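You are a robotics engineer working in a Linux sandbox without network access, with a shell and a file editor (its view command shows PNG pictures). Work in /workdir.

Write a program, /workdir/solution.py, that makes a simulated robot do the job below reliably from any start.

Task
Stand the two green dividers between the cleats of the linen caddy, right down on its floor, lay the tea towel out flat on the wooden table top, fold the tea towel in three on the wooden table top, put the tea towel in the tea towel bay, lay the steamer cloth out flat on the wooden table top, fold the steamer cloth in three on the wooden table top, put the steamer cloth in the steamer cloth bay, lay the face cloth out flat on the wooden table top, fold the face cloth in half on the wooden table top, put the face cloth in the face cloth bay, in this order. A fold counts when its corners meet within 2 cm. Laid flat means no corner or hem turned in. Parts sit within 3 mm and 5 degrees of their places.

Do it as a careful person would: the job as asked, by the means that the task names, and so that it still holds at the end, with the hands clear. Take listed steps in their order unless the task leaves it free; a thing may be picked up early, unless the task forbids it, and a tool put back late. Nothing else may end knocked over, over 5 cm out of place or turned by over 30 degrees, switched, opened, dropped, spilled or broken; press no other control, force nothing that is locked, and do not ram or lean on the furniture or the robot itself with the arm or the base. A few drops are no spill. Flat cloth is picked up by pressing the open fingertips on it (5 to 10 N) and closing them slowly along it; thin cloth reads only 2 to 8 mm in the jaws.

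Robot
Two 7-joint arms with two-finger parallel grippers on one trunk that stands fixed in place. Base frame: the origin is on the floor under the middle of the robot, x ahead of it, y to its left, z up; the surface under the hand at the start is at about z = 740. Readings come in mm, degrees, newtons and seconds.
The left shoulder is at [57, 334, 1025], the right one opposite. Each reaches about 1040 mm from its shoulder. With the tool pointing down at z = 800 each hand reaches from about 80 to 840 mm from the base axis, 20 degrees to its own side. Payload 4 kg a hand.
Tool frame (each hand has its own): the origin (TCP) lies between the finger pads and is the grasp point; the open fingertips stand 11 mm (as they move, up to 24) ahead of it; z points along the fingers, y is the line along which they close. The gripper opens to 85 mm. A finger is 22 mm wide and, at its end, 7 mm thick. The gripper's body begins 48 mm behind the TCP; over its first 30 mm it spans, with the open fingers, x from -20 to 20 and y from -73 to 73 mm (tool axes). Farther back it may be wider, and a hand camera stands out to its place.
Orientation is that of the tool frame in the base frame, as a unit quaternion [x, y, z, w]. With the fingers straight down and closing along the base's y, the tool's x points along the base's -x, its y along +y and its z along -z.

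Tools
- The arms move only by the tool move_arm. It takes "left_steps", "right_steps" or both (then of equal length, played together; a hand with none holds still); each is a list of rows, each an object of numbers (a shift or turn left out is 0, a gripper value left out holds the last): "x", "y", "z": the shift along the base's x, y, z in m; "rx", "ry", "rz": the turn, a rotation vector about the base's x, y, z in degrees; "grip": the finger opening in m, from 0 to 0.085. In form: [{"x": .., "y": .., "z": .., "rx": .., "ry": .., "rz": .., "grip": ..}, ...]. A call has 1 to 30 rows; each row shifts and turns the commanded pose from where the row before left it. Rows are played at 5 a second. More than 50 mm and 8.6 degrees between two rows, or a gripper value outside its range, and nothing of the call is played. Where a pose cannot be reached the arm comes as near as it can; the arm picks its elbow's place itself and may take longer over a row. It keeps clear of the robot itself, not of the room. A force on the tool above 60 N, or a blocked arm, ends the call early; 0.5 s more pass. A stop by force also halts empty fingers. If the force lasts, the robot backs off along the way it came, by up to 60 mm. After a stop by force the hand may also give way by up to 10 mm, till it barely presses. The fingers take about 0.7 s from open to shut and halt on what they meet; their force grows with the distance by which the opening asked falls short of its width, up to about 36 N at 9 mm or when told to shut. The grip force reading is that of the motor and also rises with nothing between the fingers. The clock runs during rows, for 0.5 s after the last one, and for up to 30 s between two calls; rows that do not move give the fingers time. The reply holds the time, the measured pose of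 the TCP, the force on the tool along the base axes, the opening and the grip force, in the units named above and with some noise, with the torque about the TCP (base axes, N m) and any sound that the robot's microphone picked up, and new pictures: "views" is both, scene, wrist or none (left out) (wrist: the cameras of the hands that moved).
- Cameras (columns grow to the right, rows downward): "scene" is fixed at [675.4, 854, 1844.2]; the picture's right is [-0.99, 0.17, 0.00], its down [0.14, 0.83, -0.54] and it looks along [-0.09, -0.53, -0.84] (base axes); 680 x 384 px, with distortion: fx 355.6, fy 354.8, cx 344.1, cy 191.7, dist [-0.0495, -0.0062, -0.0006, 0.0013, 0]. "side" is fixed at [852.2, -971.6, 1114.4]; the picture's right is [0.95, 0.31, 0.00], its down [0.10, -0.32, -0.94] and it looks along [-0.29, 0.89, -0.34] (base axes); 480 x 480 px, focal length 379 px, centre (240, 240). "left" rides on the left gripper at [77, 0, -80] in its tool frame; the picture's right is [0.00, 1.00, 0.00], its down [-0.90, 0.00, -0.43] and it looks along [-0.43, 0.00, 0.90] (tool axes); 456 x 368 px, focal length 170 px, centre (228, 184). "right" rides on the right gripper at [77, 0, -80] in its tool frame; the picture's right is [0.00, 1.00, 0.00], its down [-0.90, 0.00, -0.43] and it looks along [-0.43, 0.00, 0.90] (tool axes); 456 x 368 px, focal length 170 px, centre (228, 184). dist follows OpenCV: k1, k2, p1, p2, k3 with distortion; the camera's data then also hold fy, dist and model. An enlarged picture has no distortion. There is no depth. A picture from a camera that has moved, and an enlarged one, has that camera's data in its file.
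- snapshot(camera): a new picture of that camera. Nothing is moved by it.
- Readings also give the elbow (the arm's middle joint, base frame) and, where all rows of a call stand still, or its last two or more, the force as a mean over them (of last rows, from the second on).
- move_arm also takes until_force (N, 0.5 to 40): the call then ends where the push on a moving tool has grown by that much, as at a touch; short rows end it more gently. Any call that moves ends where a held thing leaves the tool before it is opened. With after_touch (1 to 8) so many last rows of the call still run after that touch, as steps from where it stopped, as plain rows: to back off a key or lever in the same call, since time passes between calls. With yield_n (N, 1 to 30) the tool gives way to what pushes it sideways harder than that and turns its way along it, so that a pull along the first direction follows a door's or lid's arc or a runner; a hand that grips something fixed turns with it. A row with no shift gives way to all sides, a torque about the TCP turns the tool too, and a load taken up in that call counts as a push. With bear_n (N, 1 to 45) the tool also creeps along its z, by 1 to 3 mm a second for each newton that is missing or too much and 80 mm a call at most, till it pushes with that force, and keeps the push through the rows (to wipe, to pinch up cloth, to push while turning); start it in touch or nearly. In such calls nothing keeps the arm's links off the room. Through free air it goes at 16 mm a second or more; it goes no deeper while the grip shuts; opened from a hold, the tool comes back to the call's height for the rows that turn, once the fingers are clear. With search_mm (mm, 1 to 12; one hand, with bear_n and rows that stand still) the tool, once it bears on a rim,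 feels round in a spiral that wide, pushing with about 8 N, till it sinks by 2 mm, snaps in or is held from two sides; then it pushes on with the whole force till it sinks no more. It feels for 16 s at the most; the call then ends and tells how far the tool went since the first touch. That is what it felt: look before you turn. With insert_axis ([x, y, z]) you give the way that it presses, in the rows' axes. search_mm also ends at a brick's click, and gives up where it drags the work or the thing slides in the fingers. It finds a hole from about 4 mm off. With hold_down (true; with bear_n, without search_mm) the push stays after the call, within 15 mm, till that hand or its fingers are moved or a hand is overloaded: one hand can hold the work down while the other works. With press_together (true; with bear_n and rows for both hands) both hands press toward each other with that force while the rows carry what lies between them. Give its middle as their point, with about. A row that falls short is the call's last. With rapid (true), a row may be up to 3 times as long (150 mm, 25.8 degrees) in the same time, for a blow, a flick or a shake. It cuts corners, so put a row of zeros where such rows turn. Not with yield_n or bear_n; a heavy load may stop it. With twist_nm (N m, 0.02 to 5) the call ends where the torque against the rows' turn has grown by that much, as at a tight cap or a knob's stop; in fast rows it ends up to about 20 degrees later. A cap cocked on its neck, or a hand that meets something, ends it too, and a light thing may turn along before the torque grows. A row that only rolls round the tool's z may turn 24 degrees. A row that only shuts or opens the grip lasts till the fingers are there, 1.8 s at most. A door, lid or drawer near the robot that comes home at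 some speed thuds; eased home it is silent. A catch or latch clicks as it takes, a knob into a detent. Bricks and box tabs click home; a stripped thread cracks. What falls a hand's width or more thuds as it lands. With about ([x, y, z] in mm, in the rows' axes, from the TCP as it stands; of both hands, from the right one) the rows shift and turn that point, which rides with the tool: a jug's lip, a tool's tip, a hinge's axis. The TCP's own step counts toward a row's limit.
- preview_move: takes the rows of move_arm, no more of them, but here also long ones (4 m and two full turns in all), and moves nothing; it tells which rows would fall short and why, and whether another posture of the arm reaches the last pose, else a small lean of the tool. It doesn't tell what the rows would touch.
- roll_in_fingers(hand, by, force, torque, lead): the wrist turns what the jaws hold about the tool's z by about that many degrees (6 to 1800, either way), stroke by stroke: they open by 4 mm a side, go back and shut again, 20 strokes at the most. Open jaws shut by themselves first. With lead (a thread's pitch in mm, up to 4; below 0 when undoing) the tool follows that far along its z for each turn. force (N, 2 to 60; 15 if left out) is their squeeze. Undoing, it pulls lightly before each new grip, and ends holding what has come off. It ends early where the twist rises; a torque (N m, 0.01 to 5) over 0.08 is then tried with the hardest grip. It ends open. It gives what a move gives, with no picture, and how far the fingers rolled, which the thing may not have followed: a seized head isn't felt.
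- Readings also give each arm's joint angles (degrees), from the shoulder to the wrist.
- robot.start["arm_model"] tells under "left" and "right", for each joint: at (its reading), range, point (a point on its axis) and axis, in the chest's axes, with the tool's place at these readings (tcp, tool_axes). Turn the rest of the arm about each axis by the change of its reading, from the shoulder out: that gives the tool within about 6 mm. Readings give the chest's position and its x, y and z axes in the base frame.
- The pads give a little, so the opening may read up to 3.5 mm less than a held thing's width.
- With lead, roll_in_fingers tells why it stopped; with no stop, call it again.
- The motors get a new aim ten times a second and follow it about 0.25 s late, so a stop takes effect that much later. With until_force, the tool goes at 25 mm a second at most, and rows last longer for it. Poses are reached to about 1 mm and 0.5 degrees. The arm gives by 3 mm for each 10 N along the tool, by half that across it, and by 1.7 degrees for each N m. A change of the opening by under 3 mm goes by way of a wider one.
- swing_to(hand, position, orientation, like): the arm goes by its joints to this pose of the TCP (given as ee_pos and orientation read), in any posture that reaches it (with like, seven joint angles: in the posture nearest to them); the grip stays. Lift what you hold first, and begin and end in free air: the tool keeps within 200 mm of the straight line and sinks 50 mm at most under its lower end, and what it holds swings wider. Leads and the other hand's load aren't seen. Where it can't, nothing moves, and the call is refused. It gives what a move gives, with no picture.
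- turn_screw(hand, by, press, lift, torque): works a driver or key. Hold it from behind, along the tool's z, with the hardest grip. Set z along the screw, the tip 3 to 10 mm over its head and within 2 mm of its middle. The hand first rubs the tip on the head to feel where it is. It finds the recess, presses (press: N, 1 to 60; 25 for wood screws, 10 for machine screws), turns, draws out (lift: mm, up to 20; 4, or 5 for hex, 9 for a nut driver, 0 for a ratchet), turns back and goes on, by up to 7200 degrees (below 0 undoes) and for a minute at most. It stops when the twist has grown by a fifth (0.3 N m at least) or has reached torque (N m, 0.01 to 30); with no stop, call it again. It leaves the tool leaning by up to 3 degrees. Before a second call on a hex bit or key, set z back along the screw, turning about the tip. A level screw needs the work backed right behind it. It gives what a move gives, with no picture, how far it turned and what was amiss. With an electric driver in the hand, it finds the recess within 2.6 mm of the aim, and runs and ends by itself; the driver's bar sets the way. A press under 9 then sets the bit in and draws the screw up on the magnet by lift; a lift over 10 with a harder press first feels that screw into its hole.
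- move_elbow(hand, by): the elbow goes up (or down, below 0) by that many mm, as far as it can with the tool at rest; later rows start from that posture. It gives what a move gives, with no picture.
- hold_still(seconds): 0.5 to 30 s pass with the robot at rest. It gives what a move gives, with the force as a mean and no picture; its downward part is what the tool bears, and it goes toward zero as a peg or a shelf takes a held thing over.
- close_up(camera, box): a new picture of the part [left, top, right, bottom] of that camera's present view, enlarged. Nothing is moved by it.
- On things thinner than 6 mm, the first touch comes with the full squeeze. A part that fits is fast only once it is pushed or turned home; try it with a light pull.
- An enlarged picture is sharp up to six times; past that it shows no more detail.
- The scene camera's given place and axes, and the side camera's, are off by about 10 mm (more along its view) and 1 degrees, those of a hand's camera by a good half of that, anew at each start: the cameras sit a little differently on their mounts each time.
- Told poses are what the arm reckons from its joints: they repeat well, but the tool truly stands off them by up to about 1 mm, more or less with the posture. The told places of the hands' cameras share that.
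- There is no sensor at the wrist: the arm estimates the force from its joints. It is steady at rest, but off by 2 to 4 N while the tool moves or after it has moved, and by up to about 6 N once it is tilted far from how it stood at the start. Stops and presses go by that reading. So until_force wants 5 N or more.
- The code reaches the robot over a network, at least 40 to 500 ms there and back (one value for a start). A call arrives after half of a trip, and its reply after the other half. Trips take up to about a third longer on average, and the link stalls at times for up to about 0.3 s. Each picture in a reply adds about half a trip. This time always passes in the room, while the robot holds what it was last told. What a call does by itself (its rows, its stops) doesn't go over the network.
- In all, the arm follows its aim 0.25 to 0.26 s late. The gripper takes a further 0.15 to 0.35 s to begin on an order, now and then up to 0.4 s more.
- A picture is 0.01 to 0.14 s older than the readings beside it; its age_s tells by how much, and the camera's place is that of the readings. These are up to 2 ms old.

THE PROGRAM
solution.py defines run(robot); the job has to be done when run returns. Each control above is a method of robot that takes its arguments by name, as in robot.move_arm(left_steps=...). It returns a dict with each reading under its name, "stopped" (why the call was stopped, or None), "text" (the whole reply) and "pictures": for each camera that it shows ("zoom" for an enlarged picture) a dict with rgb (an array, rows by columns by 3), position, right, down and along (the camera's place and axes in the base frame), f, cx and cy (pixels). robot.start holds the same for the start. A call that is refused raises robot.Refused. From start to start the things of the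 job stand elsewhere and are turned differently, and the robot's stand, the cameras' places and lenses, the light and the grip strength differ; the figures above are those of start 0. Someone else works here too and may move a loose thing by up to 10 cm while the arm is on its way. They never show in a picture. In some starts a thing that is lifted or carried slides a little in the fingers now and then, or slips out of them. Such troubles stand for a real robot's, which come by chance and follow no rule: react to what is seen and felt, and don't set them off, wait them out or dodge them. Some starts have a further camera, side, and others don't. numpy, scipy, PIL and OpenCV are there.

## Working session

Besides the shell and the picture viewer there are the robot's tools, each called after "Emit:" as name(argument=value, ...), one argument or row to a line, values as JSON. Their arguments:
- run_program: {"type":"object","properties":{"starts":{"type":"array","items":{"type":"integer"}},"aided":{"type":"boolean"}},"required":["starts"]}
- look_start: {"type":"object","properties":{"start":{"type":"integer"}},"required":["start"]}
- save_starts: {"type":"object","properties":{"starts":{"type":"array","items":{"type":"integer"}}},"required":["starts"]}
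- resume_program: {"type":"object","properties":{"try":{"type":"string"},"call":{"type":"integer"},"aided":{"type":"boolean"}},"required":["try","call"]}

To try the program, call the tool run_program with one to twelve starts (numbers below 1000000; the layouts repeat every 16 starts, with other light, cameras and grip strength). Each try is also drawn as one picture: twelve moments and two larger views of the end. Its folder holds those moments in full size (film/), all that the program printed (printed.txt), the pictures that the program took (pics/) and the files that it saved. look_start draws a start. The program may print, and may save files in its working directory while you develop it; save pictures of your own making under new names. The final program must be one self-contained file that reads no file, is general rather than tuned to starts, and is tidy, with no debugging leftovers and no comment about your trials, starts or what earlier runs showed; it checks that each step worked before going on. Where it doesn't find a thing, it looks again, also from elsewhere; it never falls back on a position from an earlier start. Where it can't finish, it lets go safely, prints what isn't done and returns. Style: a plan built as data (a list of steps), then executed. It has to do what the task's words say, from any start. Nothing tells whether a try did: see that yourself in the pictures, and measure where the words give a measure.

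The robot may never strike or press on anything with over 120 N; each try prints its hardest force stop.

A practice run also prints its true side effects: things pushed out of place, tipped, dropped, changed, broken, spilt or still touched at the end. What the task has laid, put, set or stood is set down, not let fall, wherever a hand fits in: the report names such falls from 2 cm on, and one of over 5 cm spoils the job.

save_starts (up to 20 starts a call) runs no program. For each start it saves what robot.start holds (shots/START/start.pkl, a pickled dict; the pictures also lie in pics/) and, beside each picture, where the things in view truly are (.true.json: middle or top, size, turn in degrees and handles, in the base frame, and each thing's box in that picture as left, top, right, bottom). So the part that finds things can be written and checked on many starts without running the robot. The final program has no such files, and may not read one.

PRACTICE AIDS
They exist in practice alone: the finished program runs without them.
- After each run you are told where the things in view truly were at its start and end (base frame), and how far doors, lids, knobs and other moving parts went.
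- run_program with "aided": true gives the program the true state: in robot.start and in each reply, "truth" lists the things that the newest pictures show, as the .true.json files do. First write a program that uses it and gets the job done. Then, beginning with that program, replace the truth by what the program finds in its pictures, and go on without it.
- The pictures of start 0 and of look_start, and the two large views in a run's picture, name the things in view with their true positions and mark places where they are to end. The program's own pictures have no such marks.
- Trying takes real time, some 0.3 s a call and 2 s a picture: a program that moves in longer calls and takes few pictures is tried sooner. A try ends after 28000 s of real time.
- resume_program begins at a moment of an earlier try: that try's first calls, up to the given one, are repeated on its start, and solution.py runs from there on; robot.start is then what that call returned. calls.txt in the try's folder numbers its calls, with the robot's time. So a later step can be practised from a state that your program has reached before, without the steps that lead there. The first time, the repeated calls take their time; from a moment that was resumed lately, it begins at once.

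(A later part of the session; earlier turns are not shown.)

Emit:
run_program(
  starts=[96,97,98,99,100,101,102,103,104,105,106,107],
  aided=true,
)

```text
start 96: the program ran to its end; ended at 916 s after 569 calls; force stops 0; side effects: none; picture: runs/045_start96/film.png
truly, at the start (base frame, mm): caddy divider middle [584.0, 6.0, 761.0], turned 3.0 degrees; caddy divider middle [542.0, -59.0, 761.0], turned -1.0 degrees; tea towel middle [402.0, 385.0, 756.0], its own corners [[360.0, 509.0, 759.0], [326.0, 453.0, 741.0], [536.0, 284.0, 741.0], [403.0, 390.0, 768.0]], 26% lying open; wooden table top top [651.0, 150.0, 740.0], turned -90.0 degrees; tea towel bay top [434.0, -260.0, 746.0], turned -90.0 degrees; steamer cloth middle [671.0, 411.0, 756.0], its own corners [[641.0, 472.0, 743.0], [671.0, 373.0, 741.0], [701.0, 314.0, 741.0], [711.0, 525.0, 741.0]], 32% lying open; steamer cloth bay top [588.0, -260.0, 746.0], turned -90.0 degrees; face cloth middle [764.0, 107.0, 757.0], its own corners [[705.0, 182.0, 743.0], [727.0, 60.0, 743.0], [847.0, 4.0, 743.0], [809.0, 192.0, 744.0]], 34% lying open; face cloth bay top [738.0, -260.0, 746.0], turned -90.0 degrees; linen caddy middle [584.0, -260.0, 762.0], turned -90.0 degrees
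truly, at the end (base frame, mm): caddy divider middle [515.0, -260.0, 767.0], turned 90.0 degrees; caddy divider middle [645.0, -260.0, 767.0], turned 90.0 degrees; tea towel middle [429.0, 126.0, 744.0], its own corners [[503.0, 247.0, 750.0], [478.0, -3.0, 746.0], [351.0, 7.0, 741.0], [389.0, 260.0, 741.0]], 33% lying open; wooden table top top [651.0, 150.0, 740.0], turned -90.0 degrees; tea towel bay top [426.0, -260.0, 746.0], turned -90.0 degrees; steamer cloth middle [670.0, 411.0, 756.0], its own corners [[641.0, 473.0, 743.0], [671.0, 373.0, 741.0], [701.0, 313.0, 741.0], [711.0, 525.0, 741.0]], 32% lying open; steamer cloth bay top [580.0, -260.0, 746.0], turned -90.0 degrees; face cloth middle [571.0, 656.0, 753.0], its own corners [[599.0, 643.0, 743.0], [489.0, 662.0, 743.0], [453.0, 556.0, 756.0], [563.0, 624.0, 743.0]], 42% lying open; face cloth bay top [730.0, -259.0, 746.0], turned -90.0 degrees; linen caddy middle [576.0, -260.0, 762.0], turned -90.0 degrees
truly, parts that move: hob four zone key slides from 0 (shut) to 2 (open) mm: -0 at the start, -0 to -0 on the way, -0 at the end; hob three zone key slides from 0 (shut) to 2 (open) mm: -0 at the start, -0 to -0 on the way, -0 at the end; hob two zone key slides from 0 (shut) to 2 (open) mm: -0 at the start, -0 to -0 on the way, -0 at the end
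sddLF!!LF!!!LF!!!!!!LF!

start 97: the program ran to its end; ended at 940 s after 470 calls; force stops 0; side effects: none; picture: runs/045_start97/film.png
truly, at the start (base frame, mm): caddy divider middle [426.0, 251.0, 761.0], turned -7.0 degrees; caddy divider middle [562.0, 132.0, 761.0], turned 7.0 degrees; tea towel middle [367.0, 515.0, 755.0], its own corners [[320.0, 645.0, 767.0], [302.0, 588.0, 742.0], [484.0, 471.0, 741.0], [397.0, 474.0, 757.0]], 25% lying open; wooden table top top [601.0, 300.0, 740.0], turned -90.0 degrees; tea towel bay top [384.0, -110.0, 746.0], turned -90.0 degrees; steamer cloth middle [616.0, 584.0, 759.0], its own corners [[567.0, 629.0, 741.0], [621.0, 532.0, 741.0], [577.0, 552.0, 796.0], [621.0, 700.0, 741.0]], 25% lying open; steamer cloth bay top [538.0, -110.0, 746.0], turned -90.0 degrees; face cloth middle [761.0, 302.0, 759.0], its own corners [[675.0, 337.0, 743.0], [718.0, 263.0, 744.0], [882.0, 239.0, 743.0], [752.0, 400.0, 745.0]], 37% lying open; face cloth bay top [688.0, -110.0, 746.0], turned -90.0 degrees; linen caddy middle [534.0, -110.0, 762.0], turned -90.0 degrees
truly, at the end (base frame, mm): caddy divider middle [468.0, -110.0, 767.0], turned 90.0 degrees; caddy divider middle [598.0, -111.0, 767.0], turned 90.0 degrees; tea towel middle [367.0, 515.0, 755.0], its own corners [[320.0, 645.0, 767.0], [302.0, 588.0, 742.0], [484.0, 471.0, 741.0], [396.0, 474.0, 758.0]], 25% lying open; wooden table top top [601.0, 300.0, 740.0], turned -90.0 degrees; tea towel bay top [379.0, -110.0, 746.0], turned -90.0 degrees; steamer cloth middle [526.0, 237.0, 744.0], its own corners [[455.0, 299.0, 741.0], [644.0, 326.0, 751.0], [642.0, 252.0, 746.0], [401.0, 227.0, 741.0]], 58% lying open; steamer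 cloth bay top [532.0, -111.0, 746.0], turned -90.0 degrees; face cloth middle [519.0, 745.0, 753.0], its own corners [[378.0, 693.0, 743.0], [452.0, 797.0, 748.0], [673.0, 783.0, 751.0], [455.0, 819.0, 748.0]], 44% lying open; face cloth bay top [682.0, -111.0, 746.0], turned -90.0 degrees; linen caddy middle [529.0, -111.0, 762.0], turned -90.0 degrees
sddLF!!!LF!!LF!!

start 98: the program ran to its end; ended at 907 s after 507 calls; force stops 0; side effects: none; picture: runs/045_start98/film.png
truly, at the start (base frame, mm): caddy divider middle [420.0, 173.0, 761.0], turned 34.0 degrees; caddy divider middle [408.0, 49.0, 761.0], turned 4.0 degrees; tea towel middle [320.0, 447.0, 756.0], its own corners [[240.0, 563.0, 764.0], [222.0, 504.0, 741.0], [462.0, 391.0, 741.0], [444.0, 418.0, 741.0]], 27% lying open; wooden table top top [551.0, 250.0, 740.0], turned -90.0 degrees; tea towel bay top [334.0, -160.0, 746.0], turned -90.0 degrees; steamer cloth middle [622.0, 489.0, 755.0], its own corners [[607.0, 542.0, 741.0], [587.0, 440.0, 748.0], [626.0, 411.0, 748.0], [686.0, 595.0, 741.0]], 32% lying open; steamer cloth bay top [488.0, -160.0, 746.0], turned -90.0 degrees; face cloth middle [654.0, 217.0, 760.0], its own corners [[580.0, 281.0, 743.0], [602.0, 180.0, 743.0], [777.0, 137.0, 743.0], [698.0, 306.0, 744.0]], 34% lying open; face cloth bay top [638.0, -160.0, 746.0], turned -90.0 degrees; linen caddy middle [484.0, -160.0, 762.0], turned -90.0 degrees
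truly, at the end (base frame, mm): caddy divider middle [416.0, -159.0, 767.0], turned 90.0 degrees; caddy divider middle [546.0, -159.0, 767.0], turned 90.0 degrees; tea towel middle [430.0, 207.0, 748.0], its own corners [[489.0, 109.0, 744.0], [441.0, 338.0, 744.0], [488.0, 212.0, 741.0], [401.0, 125.0, 745.0]], 33% lying open; wooden table top top [551.0, 250.0, 740.0], turned -90.0 degrees; tea towel bay top [327.0, -158.0, 746.0], turned -90.0 degrees; steamer cloth middle [625.0, 492.0, 755.0], its own corners [[607.0, 542.0, 742.0], [588.0, 440.0, 748.0], [664.0, 411.0, 741.0], [680.0, 607.0, 741.0]], 33% lying open; steamer cloth bay top [481.0, -159.0, 746.0], turned -90.0 degrees; face cloth middle [447.0, 713.0, 747.0], its own corners [[303.0, 642.0, 754.0], [356.0, 744.0, 745.0], [593.0, 777.0, 752.0], [441.0, 835.0, 744.0]], 58% lying open; face cloth bay top [631.0, -159.0, 746.0], turned -90.0 degrees; linen caddy middle [477.0, -159.0, 762.0], turned -90.0 degrees
sdd!!LF!!LF!!

start 99: the program ran to its end; ended at 926 s after 519 calls; force stops 0; side effects: none; picture: runs/045_start99/film.png
truly, at the start (base frame, mm): caddy divider middle [476.0, 71.0, 761.0], turned 150.0 degrees; caddy divider middle [514.0, -41.0, 761.0], turned 2.0 degrees; tea towel middle [416.0, 406.0, 758.0], its own corners [[346.0, 520.0, 757.0], [331.0, 460.0, 741.0], [543.0, 317.0, 741.0], [433.0, 394.0, 783.0]], 24% lying open; wooden table top top [651.0, 150.0, 740.0], turned -90.0 degrees; tea towel bay top [434.0, -260.0, 746.0], turned -90.0 degrees; steamer cloth middle [718.0, 440.0, 759.0], its own corners [[654.0, 491.0, 741.0], [718.0, 381.0, 741.0], [682.0, 395.0, 765.0], [717.0, 545.0, 741.0]], 25% lying open; steamer cloth bay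 top [588.0, -260.0, 746.0], turned -90.0 degrees; face cloth middle [783.0, 155.0, 759.0], its own corners [[708.0, 220.0, 743.0], [729.0, 123.0, 743.0], [881.0, 50.0, 743.0], [809.0, 252.0, 744.0]], 38% lying open; face cloth bay top [738.0, -260.0, 746.0], turned -90.0 degrees; linen caddy middle [584.0, -260.0, 762.0], turned -90.0 degrees
truly, at the end (base frame, mm): caddy divider middle [516.0, -258.0, 767.0], turned 90.0 degrees; caddy divider middle [646.0, -258.0, 767.0], turned 90.0 degrees; tea towel middle [416.0, 406.0, 758.0], its own corners [[346.0, 520.0, 757.0], [331.0, 460.0, 741.0], [543.0, 317.0, 741.0], [433.0, 394.0, 783.0]], 24% lying open; wooden table top top [651.0, 150.0, 740.0], turned -90.0 degrees; tea towel bay top [427.0, -258.0, 746.0], turned -90.0 degrees; steamer cloth middle [718.0, 440.0, 759.0], its own corners [[654.0, 491.0, 741.0], [718.0, 381.0, 741.0], [682.0, 395.0, 765.0], [717.0, 545.0, 741.0]], 25% lying open; steamer cloth bay top [580.0, -258.0, 746.0], turned -90.0 degrees; face cloth middle [529.0, 97.0, 743.0], its own corners [[661.0, 211.0, 744.0], [417.0, 226.0, 743.0], [398.0, -19.0, 743.0], [643.0, -34.0, 748.0]], 100% lying open; face cloth bay top [730.0, -258.0, 746.0], turned -90.0 degrees; linen caddy middle [577.0, -258.0, 762.0], turned -90.0 degrees
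sdd!LF!L!!!LF!L!!!!LF!!

start 100: the program ran to its end; ended at 901 s after 478 calls; force stops 0; side effects: none; picture: runs/045_start100/film.png
truly, at the start (base frame, mm): caddy divider middle [580.0, 106.0, 761.0], turned 67.0 degrees; caddy divider middle [509.0, -76.0, 761.0], turned 1.0 degrees; tea towel middle [464.0, 367.0, 755.0], its own corners [[433.0, 487.0, 753.0], [397.0, 436.0, 743.0], [597.0, 297.0, 741.0], [467.0, 351.0, 744.0]], 25% lying open; wooden table top top [651.0, 150.0, 740.0], turned -90.0 degrees; tea towel bay top [435.0, -260.0, 746.0], turned -90.0 degrees; steamer cloth middle [714.0, 398.0, 761.0], its own corners [[652.0, 428.0, 741.0], [705.0, 347.0, 741.0], [689.0, 361.0, 795.0], [735.0, 492.0, 741.0]], 22% lying open; steamer cloth bay top [588.0, -260.0, 746.0], turned -90.0 degrees; face cloth middle [828.0, 183.0, 759.0], its own corners [[763.0, 253.0, 743.0], [771.0, 156.0, 744.0], [916.0, 70.0, 743.0], [868.0, 278.0, 745.0]], 38% lying open; face cloth bay top [738.0, -260.0, 746.0], turned -90.0 degrees; orange t-shirt middle [455.0, -644.0, 777.0], its own corners (two of the hem, then the upper outer ends) [[385.0, -646.0, 747.0], [446.0, -647.0, 746.0], [485.0, -741.0, 746.0], [398.0, -565.0, 751.0]], the middle of its top edge [541.0, -643.0, 748.0], 19% lying open; washing basket middle [553.0, -655.0, 777.0], turned -90.0 degrees; orange t-shirt middle [657.0, -663.0, 778.0], its own corners (two of the hem, then the upper outer ends) [[641.0, -706.0, 746.0], [644.0, -640.0, 746.0], [640.0, -573.0, 746.0], [696.0, -721.0, 746.0]], the middle of its top edge [661.0, -626.0, 793.0], 18% lying open
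truly, at the end (base frame, mm): caddy divider middle [518.0, -258.0, 767.0], turned 90.0 degrees; caddy divider middle [648.0, -259.0, 767.0], turned 90.0 degrees; tea towel middle [464.0, 367.0, 755.0], its own corners [[433.0, 487.0, 753.0], [397.0, 436.0, 743.0], [597.0, 298.0, 741.0], [467.0, 351.0, 744.0]], 25% lying open; wooden table top top [651.0, 150.0, 740.0], turned -90.0 degrees; tea towel bay top [429.0, -259.0, 746.0], turned -90.0 degrees; steamer cloth middle [614.0, 112.0, 744.0], its own corners [[570.0, 229.0, 759.0], [578.0, -7.0, 761.0], [626.0, -13.0, 741.0], [645.0, 236.0, 742.0]], 36% lying open; steamer cloth bay top [583.0, -259.0, 746.0], turned -90.0 degrees; face cloth middle [573.0, 650.0, 750.0], its own corners [[649.0, 598.0, 743.0], [533.0, 597.0, 743.0], [431.0, 739.0, 746.0], [550.0, 572.0, 767.0]], 48% lying open; face cloth bay top [733.0, -259.0, 746.0], turned -90.0 degrees; linen caddy middle [579.0, -259.0, 762.0], turned -90.0 degrees
sdd!LF!!LF!!LF!LF!

start 101: the program ran to its end; ended at 913 s after 571 calls; force stops 0; side effects: none; picture: runs/045_start101/film.png
truly, at the start (base frame, mm): caddy divider middle [547.0, 46.0, 761.0], turned -5.0 degrees; caddy divider middle [498.0, -22.0, 761.0], turned -3.0 degrees; tea towel middle [363.0, 430.0, 756.0], its own corners [[321.0, 560.0, 759.0], [284.0, 508.0, 744.0], [470.0, 331.0, 748.0], [470.0, 355.0, 741.0]], 26% lying open; wooden table top top [601.0, 200.0, 740.0], turned -90.0 degrees; tea towel bay top [385.0, -210.0, 746.0], turned -90.0 degrees; steamer cloth middle [640.0, 528.0, 758.0], its own corners [[587.0, 549.0, 741.0], [644.0, 465.0, 741.0], [691.0, 495.0, 741.0], [609.0, 643.0, 741.0]], 29% lying open; steamer cloth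 bay top [538.0, -210.0, 746.0], turned -90.0 degrees; face cloth middle [668.0, 241.0, 757.0], its own corners [[565.0, 260.0, 743.0], [632.0, 195.0, 751.0], [805.0, 211.0, 743.0], [634.0, 335.0, 744.0]], 39% lying open; face cloth bay top [688.0, -210.0, 746.0], turned -90.0 degrees; orange t-shirt middle [405.0, -594.0, 777.0], its own corners (two of the hem, then the upper outer ends) [[335.0, -596.0, 747.0], [396.0, -597.0, 746.0], [435.0, -691.0, 746.0], [348.0, -515.0, 751.0]], the middle of its top edge [491.0, -593.0, 748.0], 19% lying open; washing basket middle [503.0, -605.0, 777.0], turned -90.0 degrees; orange t-shirt middle [607.0, -613.0, 778.0], its own corners (two of the hem, then the upper outer ends) [[591.0, -656.0, 746.0], [594.0, -590.0, 746.0], [590.0, -523.0, 746.0], [646.0, -671.0, 746.0]], the middle of its top edge [611.0, -576.0, 793.0], 18% lying open; linen caddy middle [535.0, -210.0, 762.0], turned -90.0 degrees
truly, at the end (base frame, mm): caddy divider middle [467.0, -207.0, 767.0], turned 90.0 degrees; caddy divider middle [597.0, -208.0, 767.0], turned 90.0 degrees; tea towel middle [358.0, 435.0, 756.0], its own corners [[322.0, 560.0, 759.0], [284.0, 508.0, 744.0], [466.0, 384.0, 742.0], [456.0, 367.0, 747.0]], 24% lying open; wooden table top top [601.0, 200.0, 740.0], turned -90.0 degrees; tea towel bay top [378.0, -208.0, 746.0], turned -90.0 degrees; steamer cloth middle [640.0, 528.0, 758.0], its own corners [[587.0, 549.0, 741.0], [644.0, 465.0, 741.0], [691.0, 495.0, 741.0], [609.0, 643.0, 741.0]], 29% lying open; steamer cloth bay top [532.0, -208.0, 746.0], turned -90.0 degrees; face cloth middle [524.0, 142.0, 743.0], its own corners [[406.0, 14.0, 743.0], [397.0, 261.0, 744.0], [645.0, 264.0, 743.0], [651.0, 21.0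, 747.0]], 100% lying open; face cloth bay top [682.0, -207.0, 746.0], turned -90.0 degrees; linen caddy middle [528.0, -208.0, 762.0], turned -90.0 degrees
sdd!LF!L!LF!LF!LF!LF!LF!LF!LF!LF!

start 102: the program ran to its end; ended at 904 s after 544 calls; force stops 0; side effects: none; picture: runs/045_start102/film.png
truly, at the start (base frame, mm): caddy divider middle [638.0, 50.0, 761.0], turned 29.0 degrees; caddy divider middle [594.0, -53.0, 761.0], turned 1.0 degrees; tea towel middle [397.0, 398.0, 758.0], its own corners [[362.0, 526.0, 764.0], [331.0, 480.0, 742.0], [524.0, 283.0, 741.0], [468.0, 286.0, 745.0]], 23% lying open; wooden table top top [651.0, 150.0, 740.0], turned -90.0 degrees; tea towel bay top [434.0, -260.0, 746.0], turned -90.0 degrees; steamer cloth middle [640.0, 405.0, 754.0], its own corners [[609.0, 462.0, 743.0], [598.0, 364.0, 744.0], [661.0, 293.0, 741.0], [700.0, 517.0, 741.0]], 36% lying open; steamer cloth bay top [588.0, -260.0, 746.0], turned -90.0 degrees; face cloth middle [801.0, 165.0, 759.0], its own corners [[695.0, 177.0, 743.0], [785.0, 100.0, 748.0], [938.0, 113.0, 745.0], [796.0, 267.0, 744.0]], 38% lying open; face cloth bay top [738.0, -260.0, 746.0], turned -90.0 degrees; linen caddy middle [584.0, -260.0, 762.0], turned -90.0 degrees
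truly, at the end (base frame, mm): caddy divider middle [520.0, -259.0, 767.0], turned 90.0 degrees; caddy divider middle [650.0, -260.0, 767.0], turned 90.0 degrees; tea towel middle [564.0, 105.0, 742.0], its own corners [[752.0, 231.0, 741.0], [756.0, -14.0, 745.0], [372.0, -19.0, 741.0], [382.0, 230.0, 751.0]], 97% lying open; wooden table top top [651.0, 150.0, 740.0], turned -90.0 degrees; tea towel bay top [431.0, -260.0, 746.0], turned -90.0 degrees; steamer cloth middle [647.0, 404.0, 753.0], its own corners [[609.0, 462.0, 743.0], [598.0, 364.0, 743.0], [686.0, 291.0, 741.0], [704.0, 523.0, 741.0]], 39% lying open; steamer cloth bay top [584.0, -260.0, 746.0], turned -90.0 degrees; face cloth middle [581.0, 646.0, 753.0], its own corners [[657.0, 606.0, 743.0], [551.0, 622.0, 743.0], [428.0, 662.0, 743.0], [567.0, 560.0, 743.0]], 40% lying open; face cloth bay top [734.0, -260.0, 746.0], turned -90.0 degrees; linen caddy middle [581.0, -260.0, 762.0], turned -90.0 degrees; orange t-shirt middle [455.0, -644.0, 777.0], its own corners (two of the hem, then the upper outer ends) [[385.0, -646.0, 747.0], [446.0, -647.0, 746.0], [485.0, -741.0, 746.0], [398.0, -566.0, 751.0]], the middle of its top edge [540.0, -643.0, 748.0], 19% lying open; washing basket middle [553.0, -655.0, 777.0], turned -90.0 degrees; orange t-shirt middle [657.0, -663.0, 778.0], its own corners (two of the hem, then the upper outer ends) [[641.0, -706.0, 746.0], [644.0, -640.0, 746.0], [640.0, -573.0, 746.0], [696.0, -721.0, 746.0]], the middle of its top edge [661.0, -626.0, 793.0], 18% lying open
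truly, parts that move: hob four zone key slides from 0 (shut) to 2 (open) mm: -0 at the start, -0 to -0 on the way, -0 at the end; hob three zone key slides from 0 (shut) to 2 (open) mm: -0 at the start, -0 to -0 on the way, -0 at the end; hob two zone key slides from 0 (shut) to 2 (open) mm: -0 at the start, -0 to -0 on the way, -0 at the end
sdd!!LF!!!!LF!!L

start 103: the program ran to its end; ended at 903 s after 421 calls; force stops 0; side effects: none; picture: runs/045_start103/film.png
truly, at the start (base frame, mm): caddy divider middle [504.0, 109.0, 761.0], turned -173.0 degrees; caddy divider middle [558.0, -17.0, 761.0], turned -5.0 degrees; tea towel middle [406.0, 363.0, 757.0], its own corners [[392.0, 504.0, 767.0], [369.0, 453.0, 741.0], [503.0, 223.0, 741.0], [414.0, 363.0, 771.0]], 26% lying open; wooden table top top [651.0, 150.0, 740.0], turned -90.0 degrees; tea towel bay top [434.0, -260.0, 746.0], turned -90.0 degrees; steamer cloth middle [706.0, 446.0, 756.0], its own corners [[651.0, 488.0, 741.0], [715.0, 391.0, 741.0], [674.0, 430.0, 771.0], [670.0, 555.0, 741.0]], 26% lying open; steamer cloth bay top [588.0, -260.0, 746.0], turned -90.0 degrees; face cloth middle [773.0, 215.0, 759.0], its own corners [[691.0, 268.0, 743.0], [725.0, 174.0, 743.0], [896.0, 134.0, 743.0], [789.0, 313.0, 744.0]], 38% lying open; face cloth bay top [738.0, -260.0, 746.0], turned -90.0 degrees; linen caddy middle [584.0, -260.0, 762.0], turned -90.0 degrees
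truly, at the end (base frame, mm): caddy divider middle [517.0, -256.0, 767.0], turned -92.0 degrees; caddy divider middle [647.0, -261.0, 767.0], turned 88.0 degrees; tea towel middle [638.0, 646.0, 748.0], its own corners [[483.0, 594.0, 741.0], [483.0, 722.0, 756.0], [841.0, 617.0, 741.0], [656.0, 619.0, 745.0]], 37% lying open; wooden table top top [651.0, 150.0, 740.0], turned -90.0 degrees; tea towel bay top [428.0, -254.0, 746.0], turned -92.0 degrees; steamer cloth middle [525.0, 112.0, 743.0], its own corners [[408.0, -15.0, 741.0], [398.0, 228.0, 752.0], [644.0, 240.0, 747.0], [634.0, 31.0, 760.0]], 93% lying open; steamer cloth bay top [581.0, -259.0, 746.0], turned -92.0 degrees; face cloth middle [566.0, 472.0, 749.0], its own corners [[408.0, 494.0, 743.0], [501.0, 429.0, 743.0], [697.0, 513.0, 743.0], [514.0, 528.0, 743.0]], 59% lying open; face cloth bay top [731.0, -263.0, 746.0], turned -92.0 degrees; linen caddy middle [578.0, -258.0, 762.0], turned -92.0 degrees
s!dd!!

start 104: the program ran to its end; ended at 925 s after 514 calls; force stops 0; side effects: none; picture: runs/045_start104/film.png
truly, at the start (base frame, mm): caddy divider middle [606.0, 52.0, 761.0], turned 1.0 degrees; caddy divider middle [589.0, -37.0, 761.0], turned -17.0 degrees; tea towel middle [465.0, 367.0, 755.0], its own corners [[434.0, 487.0, 753.0], [397.0, 436.0, 743.0], [597.0, 297.0, 741.0], [467.0, 351.0, 744.0]], 25% lying open; wooden table top top [651.0, 150.0, 740.0], turned -90.0 degrees; tea towel bay top [434.0, -260.0, 746.0], turned -90.0 degrees; steamer cloth middle [713.0, 391.0, 757.0], its own corners [[665.0, 445.0, 742.0], [687.0, 337.0, 741.0], [752.0, 311.0, 741.0], [760.0, 499.0, 741.0]], 31% lying open; steamer cloth bay top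 [588.0, -260.0, 746.0], turned -90.0 degrees; face cloth middle [757.0, 186.0, 759.0], its own corners [[681.0, 234.0, 745.0], [717.0, 137.0, 743.0], [886.0, 116.0, 743.0], [769.0, 284.0, 744.0]], 36% lying open; face cloth bay top [738.0, -260.0, 746.0], turned -90.0 degrees; linen caddy middle [584.0, -260.0, 762.0], turned -90.0 degrees
truly, at the end (base frame, mm): caddy divider middle [518.0, -261.0, 767.0], turned 90.0 degrees; caddy divider middle [648.0, -261.0, 767.0], turned 90.0 degrees; tea towel middle [487.0, 167.0, 742.0], its own corners [[341.0, 341.0, 743.0], [580.0, 350.0, 753.0], [629.0, -12.0, 750.0], [383.0, -36.0, 743.0]], 97% lying open; wooden table top top [651.0, 150.0, 740.0], turned -90.0 degrees; tea towel bay top [429.0, -260.0, 746.0], turned -90.0 degrees; steamer cloth middle [609.0, 435.0, 750.0], its own corners [[660.0, 530.0, 741.0], [587.0, 445.0, 740.0], [481.0, 425.0, 741.0], [512.0, 420.0, 743.0]], 36% lying open; steamer cloth bay top [583.0, -260.0, 746.0], turned -90.0 degrees; face cloth middle [616.0, 637.0, 759.0], its own corners [[584.0, 587.0, 743.0], [671.0, 657.0, 743.0], [537.0, 702.0, 750.0], [543.0, 576.0, 743.0]], 30% lying open; face cloth bay top [733.0, -260.0, 746.0], turned -90.0 degrees; linen caddy middle [579.0, -260.0, 762.0], turned -90.0 degrees; orange t-shirt middle [455.0, -644.0, 777.0], its own corners (two of the hem, then the upper outer ends) [[385.0, -646.0, 747.0], [446.0, -647.0, 746.0], [485.0, -741.0, 746.0], [398.0, -566.0, 751.0]], the middle of its top edge [540.0, -643.0, 748.0], 19% lying open; washing basket middle [553.0, -655.0, 777.0], turned -90.0 degrees; orange t-shirt middle [657.0, -663.0, 778.0], its own corners (two of the hem, then the upper outer ends) [[641.0, -706.0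, 746.0], [644.0, -640.0, 746.0], [640.0, -573.0, 746.0], [696.0, -721.0, 746.0]], the middle of its top edge [661.0, -626.0, 793.0], 18% lying open
sdd!!LF!!LF!!!!

start 105: the program ran to its end; ended at 927 s after 506 calls; force stops 0; side effects: none; picture: runs/045_start105/film.png
truly, at the start (base frame, mm): caddy divider middle [559.0, 160.0, 761.0], turned -16.0 degrees; caddy divider middle [578.0, 41.0, 761.0], turned 4.0 degrees; tea towel middle [430.0, 497.0, 758.0], its own corners [[405.0, 617.0, 760.0], [377.0, 571.0, 742.0], [530.0, 399.0, 745.0], [433.0, 499.0, 793.0]], 25% lying open; wooden table top top [651.0, 250.0, 740.0], turned -90.0 degrees; tea towel bay top [434.0, -160.0, 746.0], turned -90.0 degrees; steamer cloth middle [719.0, 465.0, 755.0], its own corners [[681.0, 523.0, 742.0], [717.0, 411.0, 741.0], [740.0, 363.0, 741.0], [762.0, 576.0, 741.0]], 32% lying open; steamer cloth bay top [588.0, -160.0, 746.0], turned -90.0 degrees; face cloth middle [773.0, 246.0, 759.0], its own corners [[694.0, 297.0, 743.0], [725.0, 207.0, 743.0], [896.0, 167.0, 743.0], [783.0, 345.0, 744.0]], 38% lying open; face cloth bay top [738.0, -160.0, 746.0], turned -90.0 degrees; orange t-shirt middle [455.0, -544.0, 777.0], its own corners (two of the hem, then the upper outer ends) [[385.0, -546.0, 747.0], [446.0, -547.0, 746.0], [485.0, -641.0, 746.0], [398.0, -466.0, 751.0]], the middle of its top edge [540.0, -543.0, 748.0], 19% lying open; washing basket middle [553.0, -555.0, 777.0], turned -90.0 degrees; orange t-shirt middle [657.0, -563.0, 778.0], its own corners (two of the hem, then the upper outer ends) [[641.0, -606.0, 746.0], [644.0, -540.0, 746.0], [640.0, -473.0, 746.0], [696.0, -621.0, 746.0]], the middle of its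 top edge [661.0, -526.0, 793.0], 18% lying open
truly, at the end (base frame, mm): caddy divider middle [515.0, -159.0, 767.0], turned 90.0 degrees; caddy divider middle [646.0, -158.0, 767.0], turned 90.0 degrees; tea towel middle [430.0, 497.0, 758.0], its own corners [[405.0, 617.0, 760.0], [377.0, 571.0, 742.0], [530.0, 399.0, 744.0], [433.0, 499.0, 793.0]], 25% lying open; wooden table top top [651.0, 250.0, 740.0], turned -90.0 degrees; tea towel bay top [427.0, -159.0, 746.0], turned -90.0 degrees; steamer cloth middle [719.0, 465.0, 755.0], its own corners [[681.0, 523.0, 742.0], [717.0, 411.0, 741.0], [740.0, 363.0, 741.0], [762.0, 576.0, 741.0]], 32% lying open; steamer cloth bay top [581.0, -159.0, 746.0], turned -90.0 degrees; face cloth middle [549.0, 190.0, 745.0], its own corners [[447.0, 63.0, 743.0], [428.0, 308.0, 749.0], [599.0, 315.0, 753.0], [597.0, 70.0, 752.0]], 80% lying open; face cloth bay top [731.0, -159.0, 746.0], turned -90.0 degrees; linen caddy middle [577.0, -159.0, 762.0], turned -90.0 degrees; orange t-shirt middle [455.0, -544.0, 777.0], its own corners (two of the hem, then the upper outer ends) [[385.0, -546.0, 747.0], [446.0, -547.0, 746.0], [485.0, -641.0, 746.0], [398.0, -466.0, 751.0]], the middle of its top edge [540.0, -543.0, 748.0], 19% lying open; washing basket middle [553.0, -555.0, 777.0], turned -90.0 degrees; orange t-shirt middle [657.0, -563.0, 778.0], its own corners (two of the hem, then the upper outer ends) [[641.0, -606.0, 746.0], [644.0, -540.0, 746.0], [640.0, -473.0, 746.0], [696.0, -621.0, 746.0]], the middle of its top edge [661.0, -526.0, 793.0], 18% lying open
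sdd!LF!!!L!LF!LF!!L!!

start 106: the program ran to its end; ended at 901 s after 485 calls; force stops 0; side effects: none; picture: runs/045_start106/film.png
truly, at the start (base frame, mm): caddy divider middle [467.0, 26.0, 761.0], turned 18.0 degrees; caddy divider middle [410.0, -64.0, 761.0], turned -6.0 degrees; tea towel middle [318.0, 371.0, 755.0], its own corners [[253.0, 483.0, 766.0], [230.0, 434.0, 744.0], [435.0, 281.0, 741.0], [345.0, 349.0, 761.0]], 27% lying open; wooden table top top [551.0, 150.0, 740.0], turned -90.0 degrees; tea towel bay top [334.0, -260.0, 746.0], turned -90.0 degrees; steamer cloth middle [620.0, 392.0, 762.0], its own corners [[565.0, 442.0, 742.0], [616.0, 334.0, 741.0], [595.0, 338.0, 757.0], [650.0, 480.0, 741.0]], 21% lying open; steamer cloth bay top [488.0, -260.0, 746.0], turned -90.0 degrees; face cloth middle [649.0, 131.0, 758.0], its own corners [[563.0, 165.0, 743.0], [611.0, 76.0, 745.0], [784.0, 76.0, 743.0], [652.0, 231.0, 744.0]], 38% lying open; face cloth bay top [638.0, -260.0, 746.0], turned -90.0 degrees; linen caddy middle [484.0, -260.0, 762.0], turned -90.0 degrees
truly, at the end (base frame, mm): caddy divider middle [547.0, -259.0, 767.0], turned 90.0 degrees; caddy divider middle [417.0, -260.0, 767.0], turned 90.0 degrees; tea towel middle [318.0, 371.0, 755.0], its own corners [[253.0, 483.0, 766.0], [230.0, 434.0, 744.0], [429.0, 273.0, 741.0], [346.0, 349.0, 762.0]], 27% lying open; wooden table top top [551.0, 150.0, 740.0], turned -90.0 degrees; tea towel bay top [328.0, -260.0, 746.0], turned -90.0 degrees; steamer cloth middle [521.0, 81.0, 742.0], its own corners [[397.0, 211.0, 741.0], [400.0, -29.0, 755.0], [640.0, -53.0, 741.0], [651.0, 198.0, 741.0]], 98% lying open; steamer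 cloth bay top [481.0, -260.0, 746.0], turned -90.0 degrees; face cloth middle [441.0, 618.0, 751.0], its own corners [[292.0, 605.0, 743.0], [356.0, 660.0, 743.0], [592.0, 690.0, 746.0], [395.0, 656.0, 750.0]], 45% lying open; face cloth bay top [631.0, -260.0, 746.0], turned -90.0 degrees; linen caddy middle [478.0, -260.0, 762.0], turned -90.0 degrees; orange t-shirt middle [355.0, -644.0, 777.0], its own corners (two of the hem, then the upper outer ends) [[285.0, -646.0, 747.0], [346.0, -647.0, 746.0], [385.0, -741.0, 746.0], [298.0, -566.0, 751.0]], the middle of its top edge [440.0, -643.0, 748.0], 19% lying open; washing basket middle [453.0, -655.0, 777.0], turned -90.0 degrees; orange t-shirt middle [557.0, -663.0, 778.0], its own corners (two of the hem, then the upper outer ends) [[541.0, -706.0, 746.0], [544.0, -640.0, 746.0], [540.0, -573.0, 746.0], [596.0, -721.0, 746.0]], the middle of its top edge [561.0, -626.0, 793.0], 18% lying open
truly, parts that move: hob four zone key slides from 0 (shut) to 2 (open) mm: -0 at the start, -0 to -0 on the way, -0 at the end; hob three zone key slides from 0 (shut) to 2 (open) mm: -0 at the start, -0 to -0 on the way, -0 at the end; hob two zone key slides from 0 (shut) to 2 (open) mm: -0 at the start, -0 to -0 on the way, -0 at the end
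s!d!d!!

start 107: the program ran to its end; ended at 919 s after 539 calls; force stops 0; side effects: none; picture: runs/045_start107/film.png
truly, at the start (base frame, mm): caddy divider middle [557.0, 190.0, 761.0], turned 170.0 degrees; caddy divider middle [445.0, 60.0, 761.0], turned -4.0 degrees; tea towel middle [313.0, 431.0, 757.0], its own corners [[309.0, 552.0, 759.0], [256.0, 518.0, 743.0], [401.0, 314.0, 741.0], [330.0, 435.0, 781.0]], 24% lying open; wooden table top top [551.0, 250.0, 740.0], turned -90.0 degrees; tea towel bay top [334.0, -160.0, 746.0], turned -90.0 degrees; steamer cloth middle [615.0, 507.0, 759.0], its own corners [[549.0, 548.0, 741.0], [629.0, 462.0, 741.0], [576.0, 481.0, 763.0], [584.0, 613.0, 741.0]], 25% lying open; steamer cloth bay top [488.0, -160.0, 746.0], turned -90.0 degrees; face cloth middle [657.0, 286.0, 759.0], its own corners [[581.0, 334.0, 745.0], [617.0, 237.0, 743.0], [786.0, 216.0, 743.0], [669.0, 384.0, 744.0]], 36% lying open; face cloth bay top [638.0, -160.0, 746.0], turned -90.0 degrees; linen caddy middle [484.0, -160.0, 762.0], turned -90.0 degrees
truly, at the end (base frame, mm): caddy divider middle [418.0, -156.0, 767.0], turned -90.0 degrees; caddy divider middle [548.0, -156.0, 767.0], turned 90.0 degrees; tea towel middle [557.0, 216.0, 742.0], its own corners [[731.0, 89.0, 741.0], [750.0, 332.0, 741.0], [373.0, 344.0, 745.0], [362.0, 99.0, 744.0]], 97% lying open; wooden table top top [551.0, 250.0, 740.0], turned -90.0 degrees; tea towel bay top [329.0, -157.0, 746.0], turned -90.0 degrees; steamer cloth middle [616.0, 513.0, 756.0], its own corners [[552.0, 557.0, 742.0], [628.0, 468.0, 741.0], [579.0, 486.0, 756.0], [580.0, 617.0, 741.0]], 25% lying open; steamer cloth bay top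 [482.0, -157.0, 746.0], turned -90.0 degrees; face cloth middle [449.0, 717.0, 754.0], its own corners [[309.0, 770.0, 753.0], [431.0, 696.0, 742.0], [542.0, 785.0, 745.0], [421.0, 728.0, 750.0]], 39% lying open; face cloth bay top [632.0, -156.0, 746.0], turned -90.0 degrees; linen caddy middle [479.0, -157.0, 762.0], turned -90.0 degrees; orange t-shirt middle [355.0, -544.0, 777.0], its own corners (two of the hem, then the upper outer ends) [[285.0, -546.0, 747.0], [346.0, -547.0, 746.0], [385.0, -641.0, 746.0], [298.0, -466.0, 751.0]], the middle of its top edge [440.0, -543.0, 748.0], 19% lying open; washing basket middle [453.0, -555.0, 777.0], turned -90.0 degrees; orange t-shirt middle [557.0, -563.0, 778.0], its own corners (two of the hem, then the upper outer ends) [[541.0, -606.0, 746.0], [544.0, -540.0, 746.0], [540.0, -473.0, 746.0], [596.0, -621.0, 746.0]], the middle of its top edge [561.0, -526.0, 793.0], 18% lying open
sdd!LF!!!LF!!!!!!!
```

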